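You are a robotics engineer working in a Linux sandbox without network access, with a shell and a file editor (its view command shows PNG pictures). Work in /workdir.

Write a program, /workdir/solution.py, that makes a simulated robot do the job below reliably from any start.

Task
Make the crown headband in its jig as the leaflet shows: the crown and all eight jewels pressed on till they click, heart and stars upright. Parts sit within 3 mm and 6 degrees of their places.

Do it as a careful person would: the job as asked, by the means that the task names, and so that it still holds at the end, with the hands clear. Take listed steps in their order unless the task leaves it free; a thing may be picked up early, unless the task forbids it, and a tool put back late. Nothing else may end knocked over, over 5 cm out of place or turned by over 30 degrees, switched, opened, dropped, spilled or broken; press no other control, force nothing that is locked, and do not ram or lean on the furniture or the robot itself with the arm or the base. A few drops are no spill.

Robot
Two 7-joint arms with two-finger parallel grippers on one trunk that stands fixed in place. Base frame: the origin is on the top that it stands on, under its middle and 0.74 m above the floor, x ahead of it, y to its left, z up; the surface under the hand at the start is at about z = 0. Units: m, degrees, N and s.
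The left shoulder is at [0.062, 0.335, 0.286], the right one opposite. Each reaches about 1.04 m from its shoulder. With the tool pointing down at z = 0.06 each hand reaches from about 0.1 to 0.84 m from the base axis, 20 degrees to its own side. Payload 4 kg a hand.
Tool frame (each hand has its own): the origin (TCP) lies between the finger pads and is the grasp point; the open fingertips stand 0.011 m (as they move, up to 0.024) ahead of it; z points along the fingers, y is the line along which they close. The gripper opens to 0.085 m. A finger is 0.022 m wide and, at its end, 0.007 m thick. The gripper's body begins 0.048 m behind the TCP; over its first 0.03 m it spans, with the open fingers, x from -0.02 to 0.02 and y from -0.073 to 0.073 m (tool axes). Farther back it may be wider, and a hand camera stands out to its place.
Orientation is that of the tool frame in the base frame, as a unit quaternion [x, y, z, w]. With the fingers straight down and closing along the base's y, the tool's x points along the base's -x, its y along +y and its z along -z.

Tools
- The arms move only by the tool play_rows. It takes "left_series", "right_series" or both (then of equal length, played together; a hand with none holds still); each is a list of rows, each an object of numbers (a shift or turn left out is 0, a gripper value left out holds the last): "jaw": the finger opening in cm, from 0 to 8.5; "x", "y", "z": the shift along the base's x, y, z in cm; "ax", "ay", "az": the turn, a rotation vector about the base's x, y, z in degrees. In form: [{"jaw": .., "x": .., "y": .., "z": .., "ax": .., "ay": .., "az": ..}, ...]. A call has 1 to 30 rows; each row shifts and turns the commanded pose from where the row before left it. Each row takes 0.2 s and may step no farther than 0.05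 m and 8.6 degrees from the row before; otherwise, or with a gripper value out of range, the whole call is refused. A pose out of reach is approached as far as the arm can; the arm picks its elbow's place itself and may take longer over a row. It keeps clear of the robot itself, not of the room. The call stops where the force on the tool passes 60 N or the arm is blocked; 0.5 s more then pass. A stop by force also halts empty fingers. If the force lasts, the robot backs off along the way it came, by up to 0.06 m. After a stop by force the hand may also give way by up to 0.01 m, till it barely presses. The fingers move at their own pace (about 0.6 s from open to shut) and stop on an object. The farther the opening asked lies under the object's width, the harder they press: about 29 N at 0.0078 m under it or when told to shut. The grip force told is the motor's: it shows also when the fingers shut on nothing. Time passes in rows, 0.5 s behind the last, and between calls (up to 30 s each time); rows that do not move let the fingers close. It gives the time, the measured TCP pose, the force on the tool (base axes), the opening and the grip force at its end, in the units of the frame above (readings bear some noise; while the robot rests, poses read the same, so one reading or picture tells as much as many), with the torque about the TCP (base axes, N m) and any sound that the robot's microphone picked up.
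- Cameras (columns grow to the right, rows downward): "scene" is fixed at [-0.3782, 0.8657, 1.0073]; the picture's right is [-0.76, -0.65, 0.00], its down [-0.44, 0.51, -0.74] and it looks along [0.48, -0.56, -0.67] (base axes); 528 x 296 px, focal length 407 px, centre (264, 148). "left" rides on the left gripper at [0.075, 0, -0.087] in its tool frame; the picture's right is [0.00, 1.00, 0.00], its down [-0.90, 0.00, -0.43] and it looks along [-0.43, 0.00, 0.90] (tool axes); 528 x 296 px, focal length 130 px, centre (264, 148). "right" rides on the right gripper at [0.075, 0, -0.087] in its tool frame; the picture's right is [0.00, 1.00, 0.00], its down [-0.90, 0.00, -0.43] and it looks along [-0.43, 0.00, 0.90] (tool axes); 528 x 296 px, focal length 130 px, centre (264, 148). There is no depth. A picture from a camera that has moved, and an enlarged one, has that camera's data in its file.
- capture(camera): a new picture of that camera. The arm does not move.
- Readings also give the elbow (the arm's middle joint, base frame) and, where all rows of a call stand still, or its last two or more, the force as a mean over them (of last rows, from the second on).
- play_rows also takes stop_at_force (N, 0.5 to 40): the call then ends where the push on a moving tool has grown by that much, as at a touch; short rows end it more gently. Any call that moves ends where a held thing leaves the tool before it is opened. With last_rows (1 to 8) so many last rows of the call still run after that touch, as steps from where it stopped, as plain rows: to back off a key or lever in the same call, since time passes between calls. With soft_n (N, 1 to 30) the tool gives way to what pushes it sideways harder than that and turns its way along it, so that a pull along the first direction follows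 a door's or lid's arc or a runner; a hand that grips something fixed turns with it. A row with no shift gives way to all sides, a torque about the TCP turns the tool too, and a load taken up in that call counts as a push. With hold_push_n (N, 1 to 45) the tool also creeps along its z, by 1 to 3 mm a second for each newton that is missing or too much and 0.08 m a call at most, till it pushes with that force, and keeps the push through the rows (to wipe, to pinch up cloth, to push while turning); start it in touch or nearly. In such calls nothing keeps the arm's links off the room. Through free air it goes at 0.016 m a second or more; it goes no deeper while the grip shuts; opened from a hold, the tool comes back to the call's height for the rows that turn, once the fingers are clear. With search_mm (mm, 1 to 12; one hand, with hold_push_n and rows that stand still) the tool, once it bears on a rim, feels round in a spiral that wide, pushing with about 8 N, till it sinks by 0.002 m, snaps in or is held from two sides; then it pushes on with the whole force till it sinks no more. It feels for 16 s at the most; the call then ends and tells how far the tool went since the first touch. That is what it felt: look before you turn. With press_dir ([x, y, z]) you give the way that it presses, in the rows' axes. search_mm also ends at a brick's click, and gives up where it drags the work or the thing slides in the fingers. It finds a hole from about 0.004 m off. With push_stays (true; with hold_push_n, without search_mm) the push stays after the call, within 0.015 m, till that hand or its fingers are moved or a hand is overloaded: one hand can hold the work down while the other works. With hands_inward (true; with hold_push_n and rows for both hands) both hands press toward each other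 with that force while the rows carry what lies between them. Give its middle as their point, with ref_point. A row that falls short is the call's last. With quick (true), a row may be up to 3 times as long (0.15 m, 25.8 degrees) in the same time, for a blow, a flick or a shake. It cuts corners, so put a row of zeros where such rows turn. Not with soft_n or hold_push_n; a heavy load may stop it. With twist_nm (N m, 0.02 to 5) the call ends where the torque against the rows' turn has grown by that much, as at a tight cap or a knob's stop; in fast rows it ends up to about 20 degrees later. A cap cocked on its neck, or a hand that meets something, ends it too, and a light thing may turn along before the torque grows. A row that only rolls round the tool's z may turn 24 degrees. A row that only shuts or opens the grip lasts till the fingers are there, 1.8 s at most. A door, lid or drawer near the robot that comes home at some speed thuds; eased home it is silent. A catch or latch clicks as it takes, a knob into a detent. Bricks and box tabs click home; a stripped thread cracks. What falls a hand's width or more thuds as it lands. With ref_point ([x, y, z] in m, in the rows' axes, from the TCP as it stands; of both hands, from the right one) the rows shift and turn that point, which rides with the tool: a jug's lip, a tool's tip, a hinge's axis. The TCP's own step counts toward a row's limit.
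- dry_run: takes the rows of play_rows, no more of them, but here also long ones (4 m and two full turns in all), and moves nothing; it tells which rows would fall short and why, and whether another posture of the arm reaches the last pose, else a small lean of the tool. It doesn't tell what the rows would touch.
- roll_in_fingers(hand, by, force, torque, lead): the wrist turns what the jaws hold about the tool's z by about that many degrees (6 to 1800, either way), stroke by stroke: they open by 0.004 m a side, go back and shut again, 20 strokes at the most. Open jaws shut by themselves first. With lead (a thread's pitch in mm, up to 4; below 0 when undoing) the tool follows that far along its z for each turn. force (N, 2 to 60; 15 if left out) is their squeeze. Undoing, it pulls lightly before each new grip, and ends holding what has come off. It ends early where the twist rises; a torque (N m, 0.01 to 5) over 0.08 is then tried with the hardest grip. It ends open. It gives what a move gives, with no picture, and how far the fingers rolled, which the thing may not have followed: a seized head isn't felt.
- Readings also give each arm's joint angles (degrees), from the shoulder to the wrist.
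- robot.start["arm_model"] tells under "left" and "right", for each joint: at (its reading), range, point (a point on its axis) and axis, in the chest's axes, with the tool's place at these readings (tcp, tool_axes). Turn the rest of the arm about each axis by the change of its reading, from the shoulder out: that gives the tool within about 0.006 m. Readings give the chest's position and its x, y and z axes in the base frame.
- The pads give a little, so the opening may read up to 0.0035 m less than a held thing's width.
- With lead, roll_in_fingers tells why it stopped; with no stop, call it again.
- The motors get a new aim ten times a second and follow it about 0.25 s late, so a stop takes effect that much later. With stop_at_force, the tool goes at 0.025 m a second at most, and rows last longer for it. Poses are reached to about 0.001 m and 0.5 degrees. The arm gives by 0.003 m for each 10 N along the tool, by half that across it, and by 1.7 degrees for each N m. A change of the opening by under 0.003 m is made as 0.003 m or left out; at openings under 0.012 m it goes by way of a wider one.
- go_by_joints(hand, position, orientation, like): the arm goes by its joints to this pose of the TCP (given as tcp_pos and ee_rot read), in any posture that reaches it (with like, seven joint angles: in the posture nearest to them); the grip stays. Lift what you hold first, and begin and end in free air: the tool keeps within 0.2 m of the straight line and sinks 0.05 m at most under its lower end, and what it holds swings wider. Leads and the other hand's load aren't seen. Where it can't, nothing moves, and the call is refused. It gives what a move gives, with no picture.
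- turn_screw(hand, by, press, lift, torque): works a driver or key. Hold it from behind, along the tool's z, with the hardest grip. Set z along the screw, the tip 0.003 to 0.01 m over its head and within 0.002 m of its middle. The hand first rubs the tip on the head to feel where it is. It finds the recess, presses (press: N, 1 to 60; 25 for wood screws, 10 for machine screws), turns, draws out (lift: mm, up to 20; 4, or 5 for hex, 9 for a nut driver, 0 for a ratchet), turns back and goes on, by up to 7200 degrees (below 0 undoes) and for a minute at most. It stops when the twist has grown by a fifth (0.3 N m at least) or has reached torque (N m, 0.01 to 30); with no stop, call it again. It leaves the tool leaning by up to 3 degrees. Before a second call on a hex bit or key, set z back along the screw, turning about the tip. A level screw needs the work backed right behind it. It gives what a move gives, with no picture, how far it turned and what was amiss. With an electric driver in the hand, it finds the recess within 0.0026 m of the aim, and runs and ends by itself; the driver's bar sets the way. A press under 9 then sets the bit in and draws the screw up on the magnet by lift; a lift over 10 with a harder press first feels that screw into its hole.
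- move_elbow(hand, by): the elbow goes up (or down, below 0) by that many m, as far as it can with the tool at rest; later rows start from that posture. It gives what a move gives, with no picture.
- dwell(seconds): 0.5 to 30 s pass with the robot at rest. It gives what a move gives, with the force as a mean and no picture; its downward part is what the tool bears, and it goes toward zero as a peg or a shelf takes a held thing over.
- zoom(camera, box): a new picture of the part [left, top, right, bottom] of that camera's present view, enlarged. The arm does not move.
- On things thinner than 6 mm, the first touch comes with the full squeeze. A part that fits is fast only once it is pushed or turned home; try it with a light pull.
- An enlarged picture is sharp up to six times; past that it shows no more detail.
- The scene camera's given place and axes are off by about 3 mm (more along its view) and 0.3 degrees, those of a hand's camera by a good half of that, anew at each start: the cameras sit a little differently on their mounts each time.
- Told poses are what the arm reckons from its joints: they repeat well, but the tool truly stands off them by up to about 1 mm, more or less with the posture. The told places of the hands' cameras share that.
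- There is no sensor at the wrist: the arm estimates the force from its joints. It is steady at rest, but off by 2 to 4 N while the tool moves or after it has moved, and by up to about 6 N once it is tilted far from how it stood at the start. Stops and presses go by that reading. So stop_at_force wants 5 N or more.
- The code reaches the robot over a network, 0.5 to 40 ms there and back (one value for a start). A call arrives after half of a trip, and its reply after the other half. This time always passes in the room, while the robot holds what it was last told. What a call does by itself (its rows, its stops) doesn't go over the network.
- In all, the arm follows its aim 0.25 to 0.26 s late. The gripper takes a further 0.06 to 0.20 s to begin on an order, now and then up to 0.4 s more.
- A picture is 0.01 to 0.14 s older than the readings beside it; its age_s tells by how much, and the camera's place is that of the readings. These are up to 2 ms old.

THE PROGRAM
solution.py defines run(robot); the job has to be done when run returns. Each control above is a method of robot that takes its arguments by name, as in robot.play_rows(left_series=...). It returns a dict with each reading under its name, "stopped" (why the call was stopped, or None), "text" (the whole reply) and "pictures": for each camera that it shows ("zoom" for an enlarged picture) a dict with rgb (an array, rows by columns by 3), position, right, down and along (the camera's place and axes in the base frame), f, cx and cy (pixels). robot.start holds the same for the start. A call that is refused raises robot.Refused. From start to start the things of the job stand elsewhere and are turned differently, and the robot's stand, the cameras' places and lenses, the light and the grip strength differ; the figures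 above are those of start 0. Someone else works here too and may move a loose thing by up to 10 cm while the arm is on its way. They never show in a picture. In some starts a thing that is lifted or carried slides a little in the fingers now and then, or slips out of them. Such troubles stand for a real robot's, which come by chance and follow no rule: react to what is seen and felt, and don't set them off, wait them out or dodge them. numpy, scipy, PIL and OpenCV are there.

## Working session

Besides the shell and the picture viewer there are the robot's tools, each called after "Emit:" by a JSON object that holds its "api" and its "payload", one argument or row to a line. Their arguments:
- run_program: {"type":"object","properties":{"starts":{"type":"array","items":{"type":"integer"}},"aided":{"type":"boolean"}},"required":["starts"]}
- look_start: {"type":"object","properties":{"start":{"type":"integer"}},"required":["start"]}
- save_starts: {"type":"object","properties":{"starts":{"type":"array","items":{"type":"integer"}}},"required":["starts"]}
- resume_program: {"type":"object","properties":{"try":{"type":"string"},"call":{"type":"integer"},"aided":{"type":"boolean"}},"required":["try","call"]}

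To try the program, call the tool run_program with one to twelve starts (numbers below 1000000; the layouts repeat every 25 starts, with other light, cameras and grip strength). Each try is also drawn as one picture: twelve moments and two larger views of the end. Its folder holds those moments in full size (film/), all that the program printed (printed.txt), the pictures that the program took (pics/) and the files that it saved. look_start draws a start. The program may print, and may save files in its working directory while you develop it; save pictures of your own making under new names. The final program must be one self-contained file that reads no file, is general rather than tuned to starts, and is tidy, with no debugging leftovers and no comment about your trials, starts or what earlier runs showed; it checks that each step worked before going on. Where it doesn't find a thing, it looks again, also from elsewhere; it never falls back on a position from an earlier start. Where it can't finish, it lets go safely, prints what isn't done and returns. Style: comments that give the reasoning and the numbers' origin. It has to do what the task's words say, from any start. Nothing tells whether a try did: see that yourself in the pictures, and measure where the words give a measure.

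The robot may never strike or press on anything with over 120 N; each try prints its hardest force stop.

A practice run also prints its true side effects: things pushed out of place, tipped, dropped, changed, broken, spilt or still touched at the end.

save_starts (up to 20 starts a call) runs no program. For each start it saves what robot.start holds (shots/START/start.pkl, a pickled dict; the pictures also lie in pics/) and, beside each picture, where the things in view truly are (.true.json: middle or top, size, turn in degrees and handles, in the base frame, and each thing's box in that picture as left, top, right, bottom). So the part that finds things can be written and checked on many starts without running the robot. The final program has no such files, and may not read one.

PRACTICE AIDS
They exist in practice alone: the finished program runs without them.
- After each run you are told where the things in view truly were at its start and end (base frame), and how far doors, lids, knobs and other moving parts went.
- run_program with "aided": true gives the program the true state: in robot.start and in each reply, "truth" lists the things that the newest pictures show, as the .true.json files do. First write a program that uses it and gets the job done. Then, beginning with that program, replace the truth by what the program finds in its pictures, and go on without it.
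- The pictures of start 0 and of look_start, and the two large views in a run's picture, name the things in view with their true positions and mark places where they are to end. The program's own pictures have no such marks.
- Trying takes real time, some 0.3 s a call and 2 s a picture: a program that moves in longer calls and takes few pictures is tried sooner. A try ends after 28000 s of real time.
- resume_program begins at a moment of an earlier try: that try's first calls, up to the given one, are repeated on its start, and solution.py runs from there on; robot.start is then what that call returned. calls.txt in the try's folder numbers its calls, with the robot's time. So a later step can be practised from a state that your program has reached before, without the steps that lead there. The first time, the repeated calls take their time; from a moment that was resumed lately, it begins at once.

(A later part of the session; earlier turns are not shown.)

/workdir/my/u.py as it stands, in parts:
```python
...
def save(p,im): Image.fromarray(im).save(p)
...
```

Emit:
{"api": "run_program", "payload": {
  "starts": [152,153,154,155,156,157,158,159,160,161,162,163]
}}

```text
start 152: the program ran to its end; ended at 395 s after 378 calls; force stops 0; side effects: none; picture: runs/041_start152/film.png
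truly, at the start (base frame, m): gold crown middle [0.13, 0.114, 0.016], turned -22.0 degrees; red heart jewel middle [0.223, -0.292, 0.01], turned -61.0 degrees; blue star jewel middle [0.271, -0.238, 0.01], turned -72.0 degrees; blue star jewel middle [0.179, -0.346, 0.01], turned -106.0 degrees; green round jewel middle [0.17, -0.246, 0.01], turned -86.0 degrees; pink round jewel middle [0.228, -0.342, 0.01], turned -77.0 degrees; purple round jewel middle [0.274, -0.288, 0.01], turned -86.0 degrees; pink round jewel middle [0.174, -0.296, 0.01], turned -66.0 degrees; green round jewel middle [0.278, -0.338, 0.01], turned -86.0 degrees; leaflet middle [0.487, -0.086, 0.133], turned -94.0 degrees; pink headband middle [0.148, -0.1, 0.016], turned -90.0 degrees; jewel tray middle [0.224, -0.292, 0.005], turned -86.0 degrees
truly, at the end (base frame, m): gold crown middle [0.226, -0.105, 0.023], turned -93.0 degrees; red heart jewel middle [0.215, -0.105, 0.033], turned -93.0 degrees; blue star jewel middle [0.207, -0.134, 0.033], turned -91.0 degrees; blue star jewel middle [0.209, -0.075, 0.033], turned -166.0 degrees; green round jewel middle [0.227, -0.166, 0.033], turned -92.0 degrees; pink round jewel middle [0.25, -0.075, 0.033], turned -57.0 degrees; purple round jewel middle [0.262, -0.107, 0.033], turned -92.0 degrees; pink round jewel middle [0.247, -0.139, 0.033], turned -57.0 degrees; green round jewel middle [0.234, -0.046, 0.033], turned -93.0 degrees; pink headband middle [0.147, -0.101, 0.016], turned -93.0 degrees; jewel tray middle [0.224, -0.292, 0.005], turned -86.0 degrees; leaflet middle [0.487, -0.086, 0.133], turned -94.0 degrees
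The crown and all eight jewels have clicked into their places.

start 153: the program ran to its end; ended at 405 s after 395 calls; force stops 0; side effects: none; picture: runs/041_start153/film.png
truly, at the start (base frame, m): gold crown middle [0.216, 0.278, 0.011], turned -55.0 degrees; red heart jewel middle [0.161, -0.144, 0.01], turned -60.0 degrees; blue star jewel middle [0.209, -0.089, 0.01], turned -71.0 degrees; blue star jewel middle [0.118, -0.198, 0.01], turned -105.0 degrees; purple round jewel middle [0.212, -0.139, 0.01], turned -85.0 degrees; green round jewel middle [0.216, -0.189, 0.01], turned -85.0 degrees; leaflet middle [0.473, 0.051, 0.133], turned -83.0 degrees; pink headband middle [0.148, 0.1, 0.016], turned -90.0 degrees; jewel tray middle [0.162, -0.144, 0.005], turned -85.0 degrees
truly, at the end (base frame, m): gold crown middle [0.228, 0.099, 0.023], turned -90.0 degrees; red heart jewel middle [0.217, 0.099, 0.033], turned -90.0 degrees; blue star jewel middle [0.21, 0.13, 0.033], turned -23.0 degrees; blue star jewel middle [0.21, 0.069, 0.033], turned -91.0 degrees; green round jewel middle [0.232, 0.039, 0.033], turned -51.0 degrees; pink round jewel middle [0.25, 0.131, 0.033], turned -55.0 degrees; purple round jewel middle [0.263, 0.099, 0.033], turned -55.0 degrees; pink round jewel middle [0.25, 0.067, 0.033], turned -20.0 degrees; green round jewel middle [0.232, 0.159, 0.033], turned -54.0 degrees; pink headband middle [0.149, 0.1, 0.016], turned -90.0 degrees; leaflet middle [0.473, 0.051, 0.133], turned -83.0 degrees; jewel tray middle [0.162, -0.144, 0.005], turned -85.0 degrees
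Trouble: the crown has slipped in the fingers, or out of them
The crown and all eight jewels have clicked into their places.

start 154: the program ran to its end; ended at 376 s after 361 calls; force stops 0; side effects: none; picture: runs/041_start154/film.png
truly, at the start (base frame, m): gold crown middle [0.168, -0.132, 0.007], turned -114.0 degrees; red heart jewel middle [0.4, -0.527, 0.01], turned -48.0 degrees; blue star jewel middle [0.436, -0.464, 0.01], turned -59.0 degrees; blue star jewel middle [0.369, -0.589, 0.01], turned -93.0 degrees; green round jewel middle [0.339, -0.493, 0.01], turned -73.0 degrees; pink round jewel middle [0.415, -0.574, 0.01], turned -64.0 degrees; purple round jewel middle [0.449, -0.512, 0.01], turned -73.0 degrees; pink round jewel middle [0.353, -0.541, 0.01], turned -53.0 degrees; green round jewel middle [0.463, -0.56, 0.01], turned -73.0 degrees; leaflet middle [0.552, -0.2, 0.133], turned -32.0 degrees; jewel tray middle [0.401, -0.527, 0.005], turned -73.0 degrees; pink headband middle [0.246, -0.32, 0.016], turned -45.0 degrees
truly, at the end (base frame, m): gold crown middle [0.303, -0.264, 0.023], turned -46.0 degrees; red heart jewel middle [0.296, -0.272, 0.033], turned -46.0 degrees; blue star jewel middle [0.27, -0.255, 0.033], turned -47.0 degrees; blue star jewel middle [0.312, -0.298, 0.033], turned -44.0 degrees; green round jewel middle [0.264, -0.218, 0.033], turned -9.0 degrees; pink round jewel middle [0.297, -0.226, 0.033], turned -9.0 degrees; purple round jewel middle [0.328, -0.24, 0.033], turned -45.0 degrees; pink round jewel middle [0.342, -0.272, 0.033], turned -9.0 degrees; green round jewel middle [0.348, -0.304, 0.033], turned -46.0 degrees; pink headband middle [0.247, -0.32, 0.016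], turned -46.0 degrees; leaflet middle [0.552, -0.2, 0.133], turned -32.0 degrees; jewel tray middle [0.401, -0.526, 0.005], turned -73.0 degrees
The crown and all eight jewels have clicked into their places.

start 155: the program ran to its end; ended at 428 s after 395 calls; force stops 0; side effects: none; picture: runs/041_start155/film.png
truly, at the start (base frame, m): gold crown middle [0.095, -0.177, 0.017], turned 137.0 degrees; red heart jewel middle [0.353, -0.562, 0.01], turned -16.0 degrees; blue star jewel middle [0.349, -0.489, 0.01], turned -27.0 degrees; blue star jewel middle [0.359, -0.631, 0.01], turned -61.0 degrees; green round jewel middle [0.283, -0.565, 0.01], turned -41.0 degrees; pink round jewel middle [0.391, -0.593, 0.01], turned -32.0 degrees; purple round jewel middle [0.387, -0.523, 0.01], turned -41.0 degrees; pink round jewel middle [0.321, -0.598, 0.01], turned -21.0 degrees; green round jewel middle [0.424, -0.556, 0.01], turned -41.0 degrees; leaflet middle [0.497, -0.171, 0.133], turned -43.0 degrees; jewel tray middle [0.354, -0.56, 0.005], turned -41.0 degrees; pink headband middle [0.246, -0.32, 0.016], turned -45.0 degrees
truly, at the end (base frame, m): gold crown middle [0.305, -0.267, 0.023], turned -47.0 degrees; red heart jewel middle [0.297, -0.275, 0.033], turned -47.0 degrees; blue star jewel middle [0.311, -0.301, 0.033], turned 27.0 degrees; blue star jewel middle [0.27, -0.257, 0.033], turned 24.0 degrees; green round jewel middle [0.349, -0.308, 0.033], turned 24.0 degrees; pink round jewel middle [0.343, -0.276, 0.033], turned 24.0 degrees; purple round jewel middle [0.331, -0.243, 0.033], turned 24.0 degrees; pink round jewel middle [0.299, -0.229, 0.033], turned 62.0 degrees; green round jewel middle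 [0.267, -0.221, 0.033], turned 26.0 degrees; pink headband middle [0.247, -0.321, 0.016], turned -48.0 degrees; leaflet middle [0.497, -0.171, 0.133], turned -43.0 degrees; jewel tray middle [0.353, -0.56, 0.005], turned -41.0 degrees
The crown and all eight jewels have clicked into their places.

start 156: the program ran to its end; ended at 375 s after 360 calls; force stops 0; side effects: none; picture: runs/041_start156/film.png
truly, at the start (base frame, m): gold crown middle [0.202, 0.299, 0.014], turned -52.0 degrees; red heart jewel middle [0.22, -0.153, 0.01], turned -38.0 degrees; blue star jewel middle [0.243, -0.084, 0.01], turned -49.0 degrees; blue star jewel middle [0.2, -0.219, 0.01], turned -83.0 degrees; green round jewel middle [0.153, -0.13, 0.01], turned -63.0 degrees; pink round jewel middle [0.243, -0.196, 0.01], turned -54.0 degrees; purple round jewel middle [0.265, -0.129, 0.01], turned -63.0 degrees; pink round jewel middle [0.176, -0.175, 0.01], turned -43.0 degrees; green round jewel middle [0.287, -0.174, 0.01], turned -63.0 degrees; leaflet middle [0.427, 0.218, 0.133], turned -83.0 degrees; jewel tray middle [0.22, -0.152, 0.005], turned -63.0 degrees; pink headband middle [0.148, 0.1, 0.016], turned -90.0 degrees
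truly, at the end (base frame, m): gold crown middle [0.227, 0.096, 0.023], turned -92.0 degrees; red heart jewel middle [0.216, 0.097, 0.033], turned -91.0 degrees; blue star jewel middle [0.21, 0.128, 0.033], turned -19.0 degrees; blue star jewel middle [0.208, 0.067, 0.033], turned -91.0 degrees; green round jewel middle [0.229, 0.036, 0.033], turned -55.0 degrees; pink round jewel middle [0.25, 0.128, 0.033], turned -19.0 degrees; purple round jewel middle [0.262, 0.095, 0.033], turned -55.0 degrees; pink round jewel middle [0.248, 0.064, 0.033], turned -21.0 degrees; pink headband middle [0.148, 0.099, 0.016], turned -92.0 degrees; jewel tray middle [0.22, -0.153, 0.005], turned -63.0 degrees; leaflet middle [0.427, 0.218, 0.133], turned -83.0 degrees
The crown and all eight jewels have clicked into their places.

start 157: the program ran to its end; ended at 437 s after 424 calls; force stops 0; side effects: none; picture: runs/041_start157/film.png
truly, at the start (base frame, m): gold crown middle [0.132, -0.17, 0.014], turned 42.0 degrees; red heart jewel middle [0.396, -0.502, 0.01], turned -33.0 degrees; blue star jewel middle [0.413, -0.431, 0.01], turned -44.0 degrees; blue star jewel middle [0.381, -0.57, 0.01], turned -78.0 degrees; green round jewel middle [0.327, -0.485, 0.01], turned -58.0 degrees; pink round jewel middle [0.423, -0.543, 0.01], turned -49.0 degrees; purple round jewel middle [0.439, -0.475, 0.01], turned -58.0 degrees; pink round jewel middle [0.354, -0.527, 0.01], turned -38.0 degrees; green round jewel middle [0.465, -0.517, 0.01], turned -58.0 degrees; leaflet middle [0.443, -0.105, 0.133], turned -34.0 degrees; jewel tray middle [0.396, -0.501, 0.005], turned -58.0 degrees; pink headband middle [0.246, -0.32, 0.016], turned -45.0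 degrees
truly, at the end (base frame, m): gold crown middle [0.303, -0.265, 0.023], turned -46.0 degrees; red heart jewel middle [0.295, -0.272, 0.033], turned -46.0 degrees; blue star jewel middle [0.268, -0.255, 0.033], turned 25.0 degrees; blue star jewel middle [0.31, -0.299, 0.033], turned -45.0 degrees; green round jewel middle [0.264, -0.218, 0.033], turned -10.0 degrees; pink round jewel middle [0.297, -0.226, 0.033], turned -11.0 degrees; purple round jewel middle [0.328, -0.24, 0.033], turned -11.0 degrees; pink round jewel middle [0.341, -0.273, 0.033], turned -11.0 degrees; green round jewel middle [0.347, -0.305, 0.033], turned -10.0 degrees; pink headband middle [0.246, -0.319, 0.016], turned -46.0 degrees; leaflet middle [0.443, -0.105, 0.133], turned -34.0 degrees; jewel tray middle [0.396, -0.501, 0.005], turned -58.0 degrees
Trouble: no clear way for the left arm
Trouble: the red heart has moved
The crown and all eight jewels have clicked into their places.

start 158: the program ran to its end; ended at 371 s after 360 calls; force stops 0; side effects: none; picture: runs/041_start158/film.png
truly, at the start (base frame, m): gold crown middle [0.171, -0.167, 0.008], turned 60.0 degrees; red heart jewel middle [0.417, -0.555, 0.01], turned -30.0 degrees; blue star jewel middle [0.43, -0.484, 0.01], turned -41.0 degrees; blue star jewel middle [0.407, -0.624, 0.01], turned -75.0 degrees; green round jewel middle [0.348, -0.542, 0.01], turned -55.0 degrees; pink round jewel middle [0.447, -0.595, 0.01], turned -46.0 degrees; purple round jewel middle [0.458, -0.525, 0.01], turned -55.0 degrees; pink round jewel middle [0.377, -0.583, 0.01], turned -35.0 degrees; green round jewel middle [0.487, -0.566, 0.01], turned -55.0 degrees; leaflet middle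 [0.457, -0.12, 0.133], turned -36.0 degrees; jewel tray middle [0.418, -0.554, 0.005], turned -55.0 degrees
truly, at the end (base frame, m): gold crown middle [0.304, -0.265, 0.023], turned -46.0 degrees; red heart jewel middle [0.296, -0.273, 0.033], turned -46.0 degrees; blue star jewel middle [0.312, -0.299, 0.033], turned -46.0 degrees; blue star jewel middle [0.269, -0.255, 0.033], turned 25.0 degrees; green round jewel middle [0.265, -0.219, 0.033], turned 26.0 degrees; pink round jewel middle [0.298, -0.227, 0.033], turned 26.0 degrees; purple round jewel middle [0.329, -0.241, 0.033], turned -11.0 degrees; pink round jewel middle [0.342, -0.273, 0.033], turned 25.0 degrees; green round jewel middle [0.348, -0.305, 0.033], turned -13.0 degrees; pink headband middle [0.247, -0.32, 0.016], turned -46.0 degrees; leaflet middle [0.457, -0.12, 0.133], turned -36.0 degrees; jewel tray middle [0.418, -0.555, 0.005], turned -54.0 degrees
The crown and all eight jewels have clicked into their places.

start 159: the program ran to its end; ended at 433 s after 390 calls; force stops 0; side effects: none; picture: runs/041_start159/film.png
truly, at the start (base frame, m): gold crown middle [0.113, -0.138, 0.019], turned 122.0 degrees; red heart jewel middle [0.364, -0.524, 0.01], turned 7.0 degrees; blue star jewel middle [0.332, -0.459, 0.01], turned -4.0 degrees; blue star jewel middle [0.397, -0.585, 0.01], turned -38.0 degrees; green round jewel middle [0.301, -0.555, 0.01], turned -18.0 degrees; pink round jewel middle [0.412, -0.538, 0.01], turned -9.0 degrees; purple round jewel middle [0.38, -0.475, 0.01], turned -18.0 degrees; pink round jewel middle [0.349, -0.571, 0.01], turned 2.0 degrees; green round jewel middle [0.427, -0.491, 0.01], turned -18.0 degrees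; leaflet middle [0.356, -0.063, 0.133], turned -40.0 degrees; jewel tray middle [0.364, -0.523, 0.005], turned -18.0 degrees
truly, at the end (base frame, m): gold crown middle [0.301, -0.264, 0.023], turned -44.0 degrees; red heart jewel middle [0.293, -0.271, 0.033], turned -44.0 degrees; blue star jewel middle [0.309, -0.297, 0.033], turned 29.0 degrees; blue star jewel middle [0.266, -0.255, 0.033], turned 26.0 degrees; green round jewel middle [0.261, -0.219, 0.033], turned 63.0 degrees; pink round jewel middle [0.339, -0.27, 0.033], turned 29.0 degrees; purple round jewel middle [0.325, -0.238, 0.033], turned 26.0 degrees; pink round jewel middle [0.293, -0.225, 0.033], turned 65.0 degrees; green round jewel middle [0.347, -0.302, 0.033], turned 27.0 degrees; pink headband middle [0.245, -0.32, 0.016], turned -45.0 degrees; leaflet middle [0.356, -0.063, 0.133], turned -40.0 degrees; jewel tray middle [0.364, -0.523, 0.005], turned -18.0 degrees
The crown and all eight jewels have clicked into their places.

start 160: the program ran to its end; ended at 390 s after 368 calls; force stops 0; side effects: none; picture: runs/041_start160/film.png
truly, at the start (base frame, m): gold crown middle [0.19, -0.091, 0.007], turned -42.0 degrees; red heart jewel middle [0.39, -0.525, 0.01], turned 6.0 degrees; blue star jewel middle [0.359, -0.459, 0.01], turned -5.0 degrees; blue star jewel middle [0.421, -0.587, 0.01], turned -39.0 degrees; green round jewel middle [0.326, -0.555, 0.01], turned -19.0 degrees; pink round jewel middle [0.437, -0.541, 0.01], turned -10.0 degrees; purple round jewel middle [0.406, -0.477, 0.01], turned -19.0 degrees; pink round jewel middle [0.373, -0.571, 0.01], turned 1.0 degrees; green round jewel middle [0.453, -0.494, 0.01], turned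 -19.0 degrees; jewel tray middle [0.39, -0.524, 0.005], turned -19.0 degrees; leaflet middle [0.375, -0.026, 0.133], turned -43.0 degrees; pink headband middle [0.246, -0.32, 0.016], turned -45.0 degrees
truly, at the end (base frame, m): gold crown middle [0.304, -0.266, 0.023], turned -47.0 degrees; red heart jewel middle [0.296, -0.274, 0.033], turned -48.0 degrees; blue star jewel middle [0.311, -0.3, 0.033], turned 27.0 degrees; blue star jewel middle [0.27, -0.256, 0.033], turned 24.0 degrees; green round jewel middle [0.349, -0.307, 0.033], turned 24.0 degrees; pink round jewel middle [0.299, -0.228, 0.033], turned 26.0 degrees; purple round jewel middle [0.33, -0.242, 0.033], turned 26.0 degrees; pink round jewel middle [0.343, -0.274, 0.033], turned 62.0 degrees; green round jewel middle [0.266, -0.22, 0.033], turned 26.0 degrees; pink headband middle [0.247, -0.32, 0.016], turned -47.0 degrees; jewel tray middle [0.39, -0.524, 0.005], turned -19.0 degrees; leaflet middle [0.375, -0.026, 0.133], turned -43.0 degrees
The crown and all eight jewels have clicked into their places.

start 161: the program ran to its end; ended at 402 s after 383 calls; force stops 0; side effects: none; picture: runs/041_start161/film.png
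truly, at the start (base frame, m): gold crown middle [0.125, -0.185, 0.013], turned 5.0 degrees; red heart jewel middle [0.442, -0.525, 0.01], turned -9.0 degrees; blue star jewel middle [0.429, -0.454, 0.01], turned -20.0 degrees; blue star jewel middle [0.456, -0.593, 0.01], turned -54.0 degrees; green round jewel middle [0.372, -0.537, 0.01], turned -34.0 degrees; pink round jewel middle [0.483, -0.552, 0.01], turned -25.0 degrees; purple round jewel middle [0.47, -0.483, 0.01], turned -34.0 degrees; pink round jewel middle [0.414, -0.566, 0.01], turned -14.0 degrees; green round jewel middle [0.511, -0.511, 0.01], turned -34.0 degrees; leaflet middle [0.478, -0.203, 0.133], turned -47.0 degrees; jewel tray middle [0.442, -0.524, 0.005], turned -34.0 degrees; pink headband middle [0.246, -0.32, 0.016], turned -45.0 degrees
truly, at the end (base frame, m): gold crown middle [0.305, -0.268, 0.023], turned -48.0 degrees; red heart jewel middle [0.297, -0.275, 0.033], turned -48.0 degrees; blue star jewel middle [0.311, -0.302, 0.033], turned 26.0 degrees; blue star jewel middle [0.271, -0.257, 0.033], turned 23.0 degrees; green round jewel middle [0.268, -0.22, 0.033], turned 24.0 degrees; pink round jewel middle [0.343, -0.277, 0.033], turned 24.0 degrees; purple round jewel middle [0.332, -0.244, 0.033], turned -11.0 degrees; pink round jewel middle [0.3, -0.229, 0.033], turned 24.0 degrees; green round jewel middle [0.349, -0.309, 0.033], turned -12.0 degrees; pink headband middle [0.247, -0.321, 0.016], turned -48.0 degrees; leaflet middle [0.478, -0.203, 0.133], turned -47.0 degrees; jewel tray middle [0.442, -0.524, 0.005], turned -34.0 degrees
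The crown and all eight jewels have clicked into their places.

start 162: the program ran to its end; ended at 378 s after 365 calls; force stops 0; side effects: none; picture: runs/041_start162/film.png
truly, at the start (base frame, m): gold crown middle [0.139, -0.175, 0.013], turned -141.0 degrees; red heart jewel middle [0.387, -0.5, 0.01], turned -41.0 degrees; blue star jewel middle [0.414, -0.432, 0.01], turned -52.0 degrees; blue star jewel middle [0.364, -0.565, 0.01], turned -86.0 degrees; green round jewel middle [0.322, -0.474, 0.01], turned -66.0 degrees; pink round jewel middle [0.409, -0.545, 0.01], turned -57.0 degrees; purple round jewel middle [0.434, -0.479, 0.01], turned -66.0 degrees; pink round jewel middle [0.343, -0.52, 0.01], turned -46.0 degrees; green round jewel middle [0.454, -0.524, 0.01], turned -66.0 degrees; leaflet middle [0.487, -0.059, 0.133], turned -37.0 degrees; jewel tray middle [0.388, -0.499, 0.005], turned -66.0 degrees; pink headband middle [0.246, -0.32, 0.016], turned -45.0 degrees
truly, at the end (base frame, m): gold crown middle [0.303, -0.267, 0.023], turned -46.0 degrees; red heart jewel middle [0.295, -0.274, 0.033], turned -46.0 degrees; blue star jewel middle [0.268, -0.257, 0.033], turned 25.0 degrees; blue star jewel middle [0.311, -0.3, 0.033], turned -45.0 degrees; green round jewel middle [0.264, -0.22, 0.033], turned -10.0 degrees; pink round jewel middle [0.341, -0.274, 0.033], turned -11.0 degrees; purple round jewel middle [0.328, -0.242, 0.033], turned -10.0 degrees; pink round jewel middle [0.297, -0.228, 0.033], turned 25.0 degrees; green round jewel middle [0.347, -0.307, 0.033], turned -46.0 degrees; pink headband middle [0.246, -0.321, 0.016], turned -47.0 degrees; jewel tray middle [0.388, -0.499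, 0.005], turned -66.0 degrees; leaflet middle [0.487, -0.059, 0.133], turned -37.0 degrees
The crown and all eight jewels have clicked into their places.

start 163: the program ran to its end; ended at 392 s after 375 calls; force stops 0; side effects: none; picture: runs/041_start163/film.png
truly, at the start (base frame, m): gold crown middle [0.146, -0.056, 0.007], turned 82.0 degrees; red heart jewel middle [0.393, -0.476, 0.01], turned -6.0 degrees; blue star jewel middle [0.376, -0.406, 0.01], turned -17.0 degrees; blue star jewel middle [0.411, -0.543, 0.01], turned -51.0 degrees; green round jewel middle [0.324, -0.492, 0.01], turned -31.0 degrees; pink round jewel middle [0.436, -0.501, 0.01], turned -22.0 degrees; purple round jewel middle [0.419, -0.433, 0.01], turned -31.0 degrees; pink round jewel middle [0.367, -0.518, 0.01], turned -11.0 degrees; green round jewel middle [0.461, -0.458, 0.01], turned -31.0 degrees; leaflet middle [0.48, -0.102, 0.133], turned -46.0 degrees; jewel tray middle [0.393, -0.475, 0.005], turned -31.0 degrees; pink headband middle [0.211, -0.284, 0.016], turned -45.0 degrees
truly, at the end (base frame, m): gold crown middle [0.267, -0.229, 0.023], turned -46.0 degrees; red heart jewel middle [0.26, -0.236, 0.033], turned -44.0 degrees; blue star jewel middle [0.274, -0.262, 0.033], turned 27.0 degrees; blue star jewel middle [0.233, -0.219, 0.033], turned 26.0 degrees; green round jewel middle [0.312, -0.269, 0.033], turned 25.0 degrees; pink round jewel middle [0.261, -0.19, 0.033], turned 26.0 degrees; purple round jewel middle [0.293, -0.204, 0.033], turned 26.0 degrees; pink round jewel middle [0.306, -0.236, 0.033], turned 26.0 degrees; green round jewel middle [0.229, -0.183, 0.033], turned 26.0 degrees; pink headband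 middle [0.211, -0.284, 0.016], turned -46.0 degrees; leaflet middle [0.48, -0.102, 0.133], turned -46.0 degrees; jewel tray middle [0.393, -0.475, 0.005], turned -31.0 degrees
The crown and all eight jewels have clicked into their places.
```

```bash
cd /workdir && ls runs | tail -15 && wc -l solution.py && md5sum solution.py && sed -n 1,80p solution.py
```

```text
040_start3
040_start5
040_start9
041_start152
041_start153
041_start154
041_start155
041_start156
041_start157
041_start158
041_start159
041_start160
041_start161
041_start162
041_start163
1745 solution.py
e47ade77c6b2c8823f9381ba46ff4bd8  solution.py
"""Make the crown headband in its jig: the crown first, then the heart, the stars and the round jewels.

The hand cameras are calibrated on their own finger pads. Each part is found by its colour and
then measured by fitting its known outline to the edges in enlarged pictures: where it lies, how
it sits in the fingers, and where it has to go. A part counts as done when it has clicked and is
seen in its place. A part that has been moved or has slipped out is searched for anew. A fallen
jewel is known by its edges; it is lifted off the crown or slid clear of what it lies against, and
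tipped upright. Lengths are in metres and angles in degrees unless noted.
"""
import re
from contextlib import suppress
from itertools import chain, product

import cv2
import numpy as np
from scipy import ndimage
from scipy.optimize import least_squares
from scipy.spatial.transform import Rotation

MM = 0.001


# ---------------------------------------------------------------------------------------------
# Poses, as 4 x 4 matrices
# ---------------------------------------------------------------------------------------------

def pose(position=(0, 0, 0), rotation=np.eye(3)):
    T = np.eye(4)
    T[:3, :3], T[:3, 3] = rotation, position
    return T


def shift(x=0.0, y=0.0, z=0.0):
    return pose((x, y, z))


def turn(axis, degrees):
    return pose(rotation=Rotation.from_euler(axis, degrees, degrees=True).as_matrix())


def nudge(step):
    """The pose for three shifts and a rotation vector in radians."""
    return pose(step[:3], Rotation.from_rotvec(step[3:]).as_matrix())


def inv(T):
    return np.linalg.inv(T)


def apply(T, points):
    return np.asarray(points, float) @ T[:3, :3].T + T[:3, 3]


def unit(v):
    return v / np.linalg.norm(v, axis=-1, keepdims=True)


def wrap(angle, period=360.0):
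    return (angle + period / 2) % period - period / 2


def yaw_of(T):
    return np.degrees(np.arctan2(T[1, 0], T[0, 0]))


def tilt_of(T):
    return np.degrees(np.arccos(np.clip(T[2, 2], -1, 1)))


def turn_between(A, B):
    """Rotation vector in degrees and base axes that takes A's orientation to B's."""
    return Rotation.from_matrix(B[:3, :3] @ A[:3, :3].T).as_rotvec(degrees=True)


def flat(x, y, z, yaw):
    return shift(x, y, z) @ turn('z', yaw)


def raised(T, by):
    return shift(z=by) @ T
```

View /workdir/runs/041_start156/film.png

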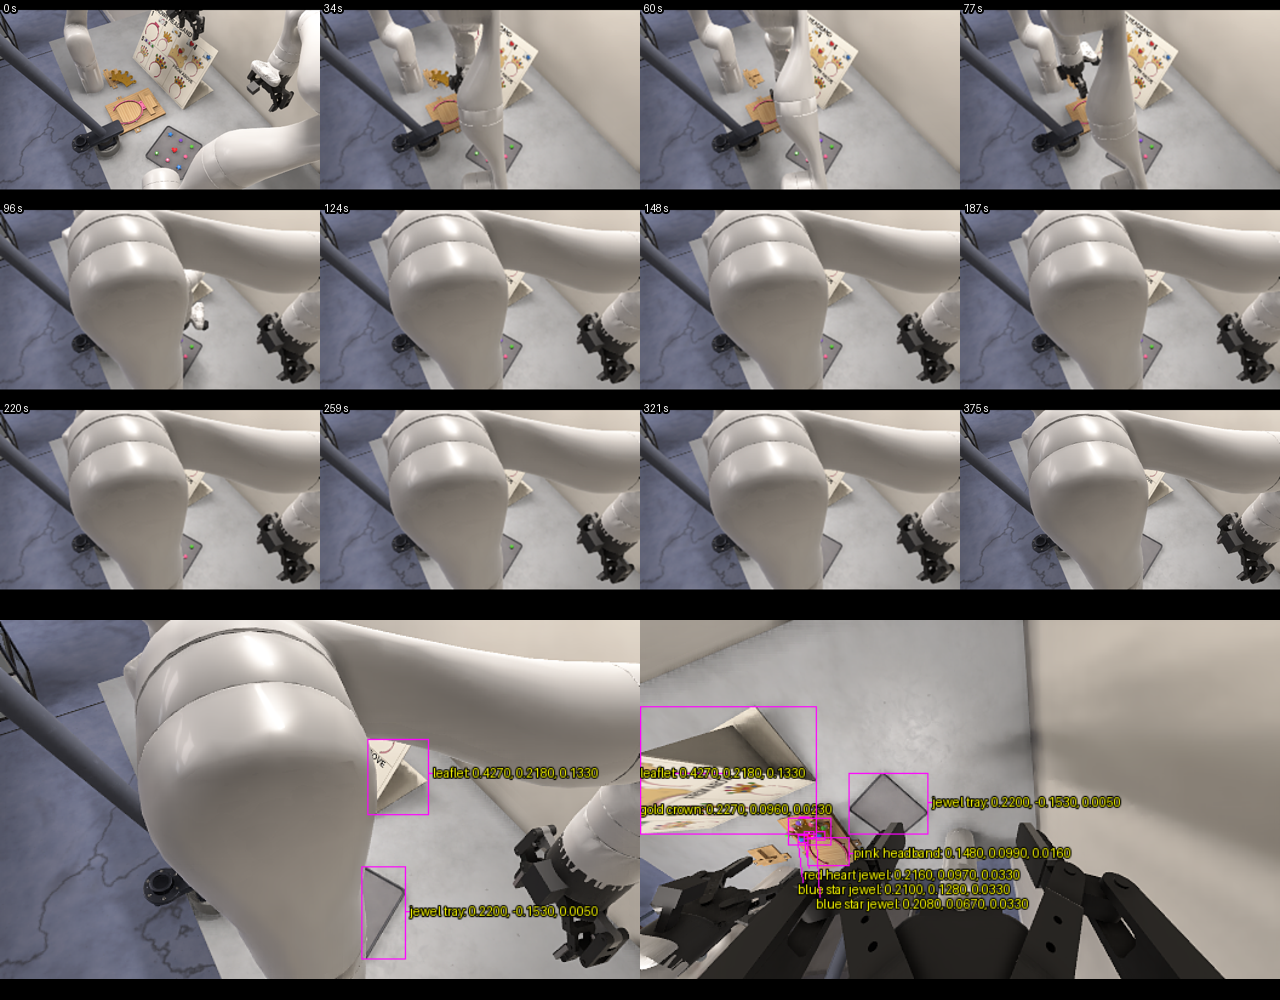

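View /workdir/runs/041_start153/film.png

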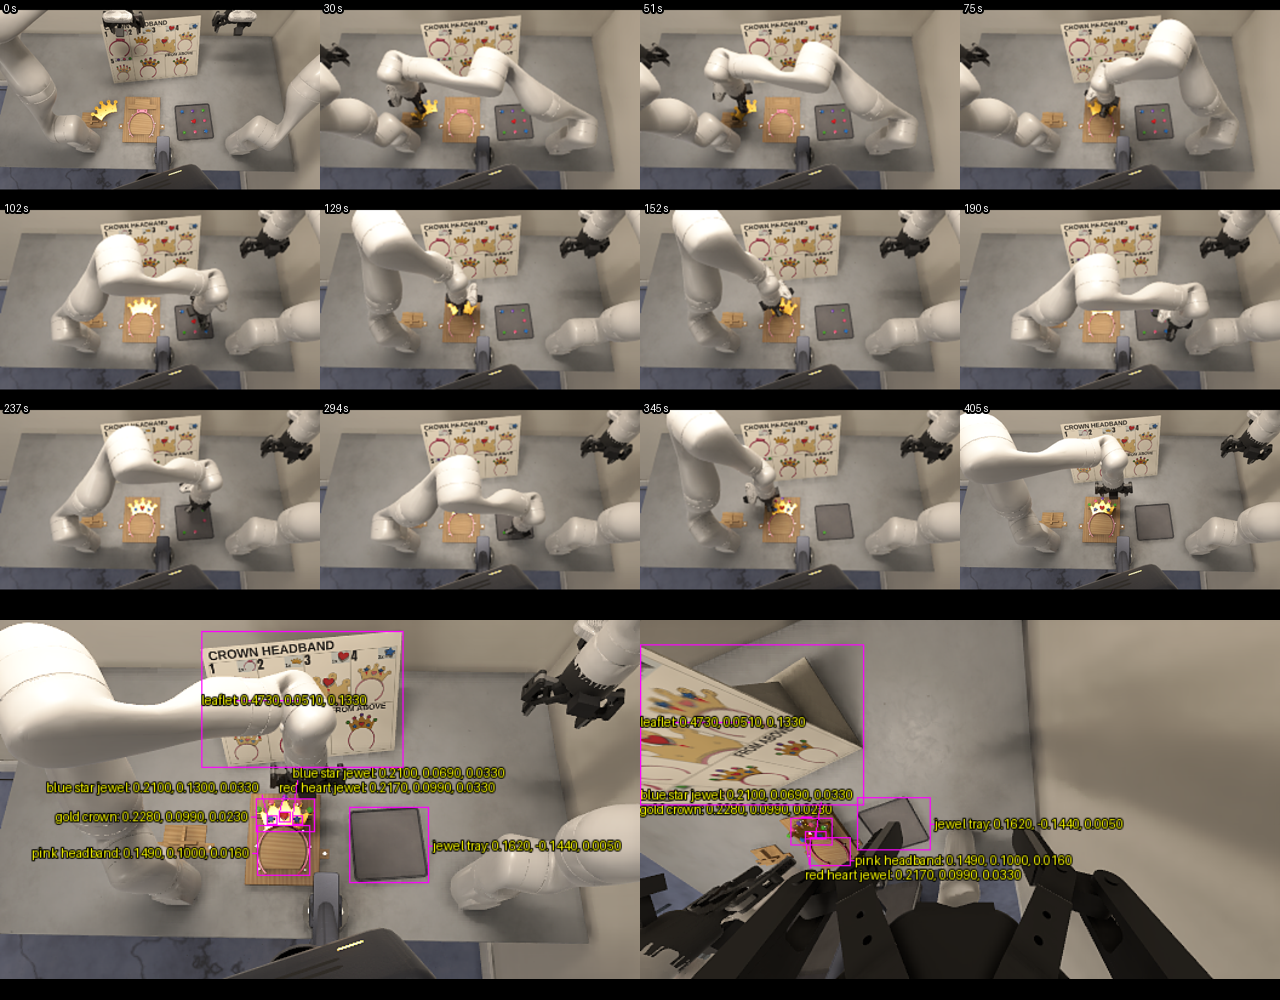

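```bash
cd /workdir && ls runs/041_start156/pics | tail -12; cat runs/041_start156/printed.txt | tail; for s in 152 153 154 155 156 157 158 159 160 161 162 163; do echo "== $s"; cat runs/041_start$s/printed.txt; ls runs/041_start$s/pics/*.png | tail -2; done
```

```text
371_zoom.json
371_zoom.png
377_zoom.json
377_zoom.png
391_zoom.json
391_zoom.png
392_zoom.json
392_zoom.png
394_zoom.json
394_zoom.png
395_zoom.json
395_zoom.png
The crown and all eight jewels have clicked into their places.
== 152
The crown and all eight jewels have clicked into their places.
runs/041_start152/pics/414_zoom.png
runs/041_start152/pics/415_zoom.png
== 153
Trouble: the crown has slipped in the fingers, or out of them
The crown and all eight jewels have clicked into their places.
runs/041_start153/pics/433_zoom.png
runs/041_start153/pics/434_zoom.png
== 154
The crown and all eight jewels have clicked into their places.
runs/041_start154/pics/397_zoom.png
runs/041_start154/pics/398_zoom.png
== 155
The crown and all eight jewels have clicked into their places.
runs/041_start155/pics/432_zoom.png
runs/041_start155/pics/433_zoom.png
== 156
The crown and all eight jewels have clicked into their places.
runs/041_start156/pics/394_zoom.png
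runs/041_start156/pics/395_zoom.png
== 157
Trouble: no clear way for the left arm
Trouble: the red heart has moved
The crown and all eight jewels have clicked into their places.
runs/041_start157/pics/463_zoom.png
runs/041_start157/pics/464_zoom.png
== 158
The crown and all eight jewels have clicked into their places.
runs/041_start158/pics/396_zoom.png
runs/041_start158/pics/397_zoom.png
== 159
The crown and all eight jewels have clicked into their places.
runs/041_start159/pics/427_zoom.png
runs/041_start159/pics/428_zoom.png
== 160
The crown and all eight jewels have clicked into their places.
runs/041_start160/pics/405_zoom.png
runs/041_start160/pics/406_zoom.png
== 161
The crown and all eight jewels have clicked into their places.
runs/041_start161/pics/421_zoom.png
runs/041_start161/pics/422_zoom.png
== 162
The crown and all eight jewels have clicked into their places.
runs/041_start162/pics/400_zoom.png
runs/041_start162/pics/401_zoom.png
== 163
The crown and all eight jewels have clicked into their places.
runs/041_start163/pics/412_zoom.png
runs/041_start163/pics/413_zoom.png
```

```bash
cd /workdir && python3 - <<'E'
import glob
from PIL import Image, ImageDraw
W,H=528,296
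sheet=Image.new('RGB',(W*3,H*4))
for i,s in enumerate(range(152,164)):
    f=sorted(glob.glob(f'runs/041_start{s}/pics/*_zoom.png'))[-1]
    im=Image.open(f).convert('RGB'); im.thumbnail((W,H))
    ImageDraw.Draw(im).text((4,4),str(s),fill=(255,255,0))
    sheet.paste(im,((i%3)*W,(i//3)*H))
sheet.save('my/final_sheet_041.png')
E
```

```text
(no output)
```

View /workdir/my/final_sheet_041.png

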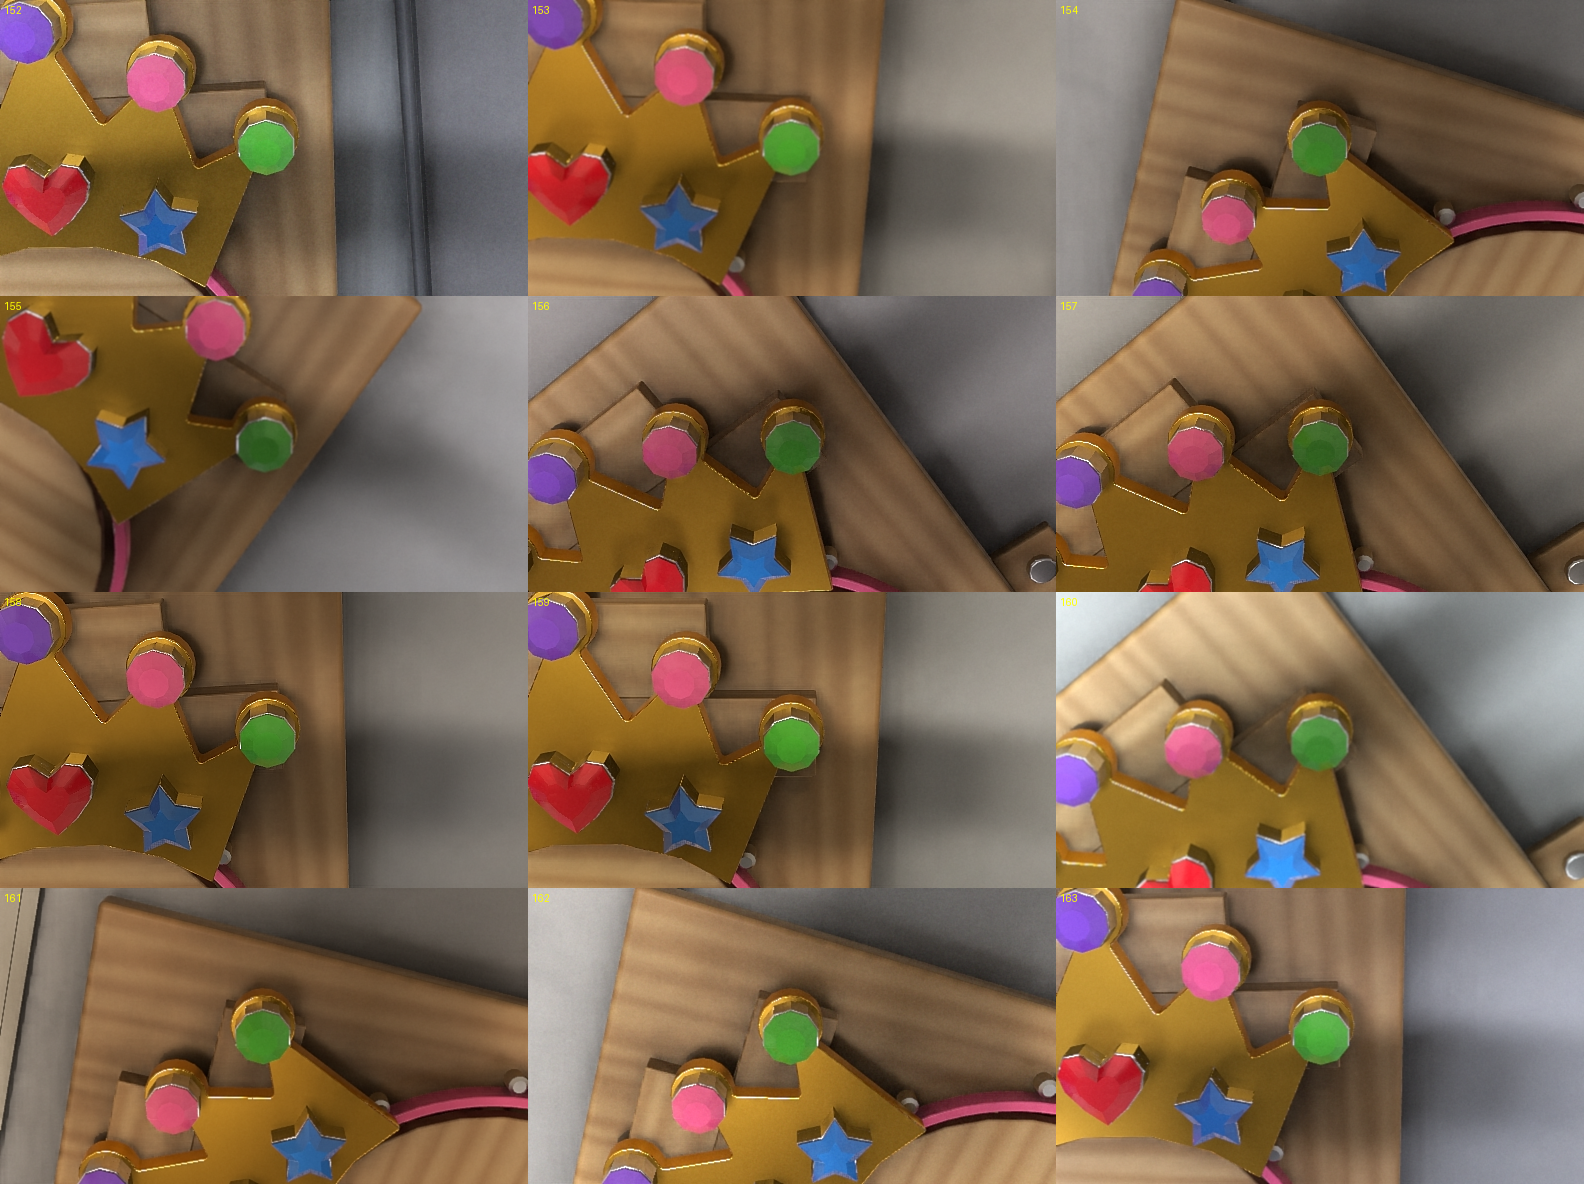

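```bash
cd /workdir && python3 - <<'E'
import glob
from PIL import Image, ImageDraw
W,H=528,296
fs=sorted(glob.glob('runs/041_start156/pics/*_zoom.png'))[-4:]
sheet=Image.new('RGB',(W*2,H*2))
for i,f in enumerate(fs):
    im=Image.open(f).convert('RGB'); im.thumbnail((W,H))
    ImageDraw.Draw(im).text((4,4),f[-12:],fill=(255,255,0))
    sheet.paste(im,((i%2)*W,(i//2)*H))
sheet.save('my/final_156.png')
E
```

```text
(no output)
```

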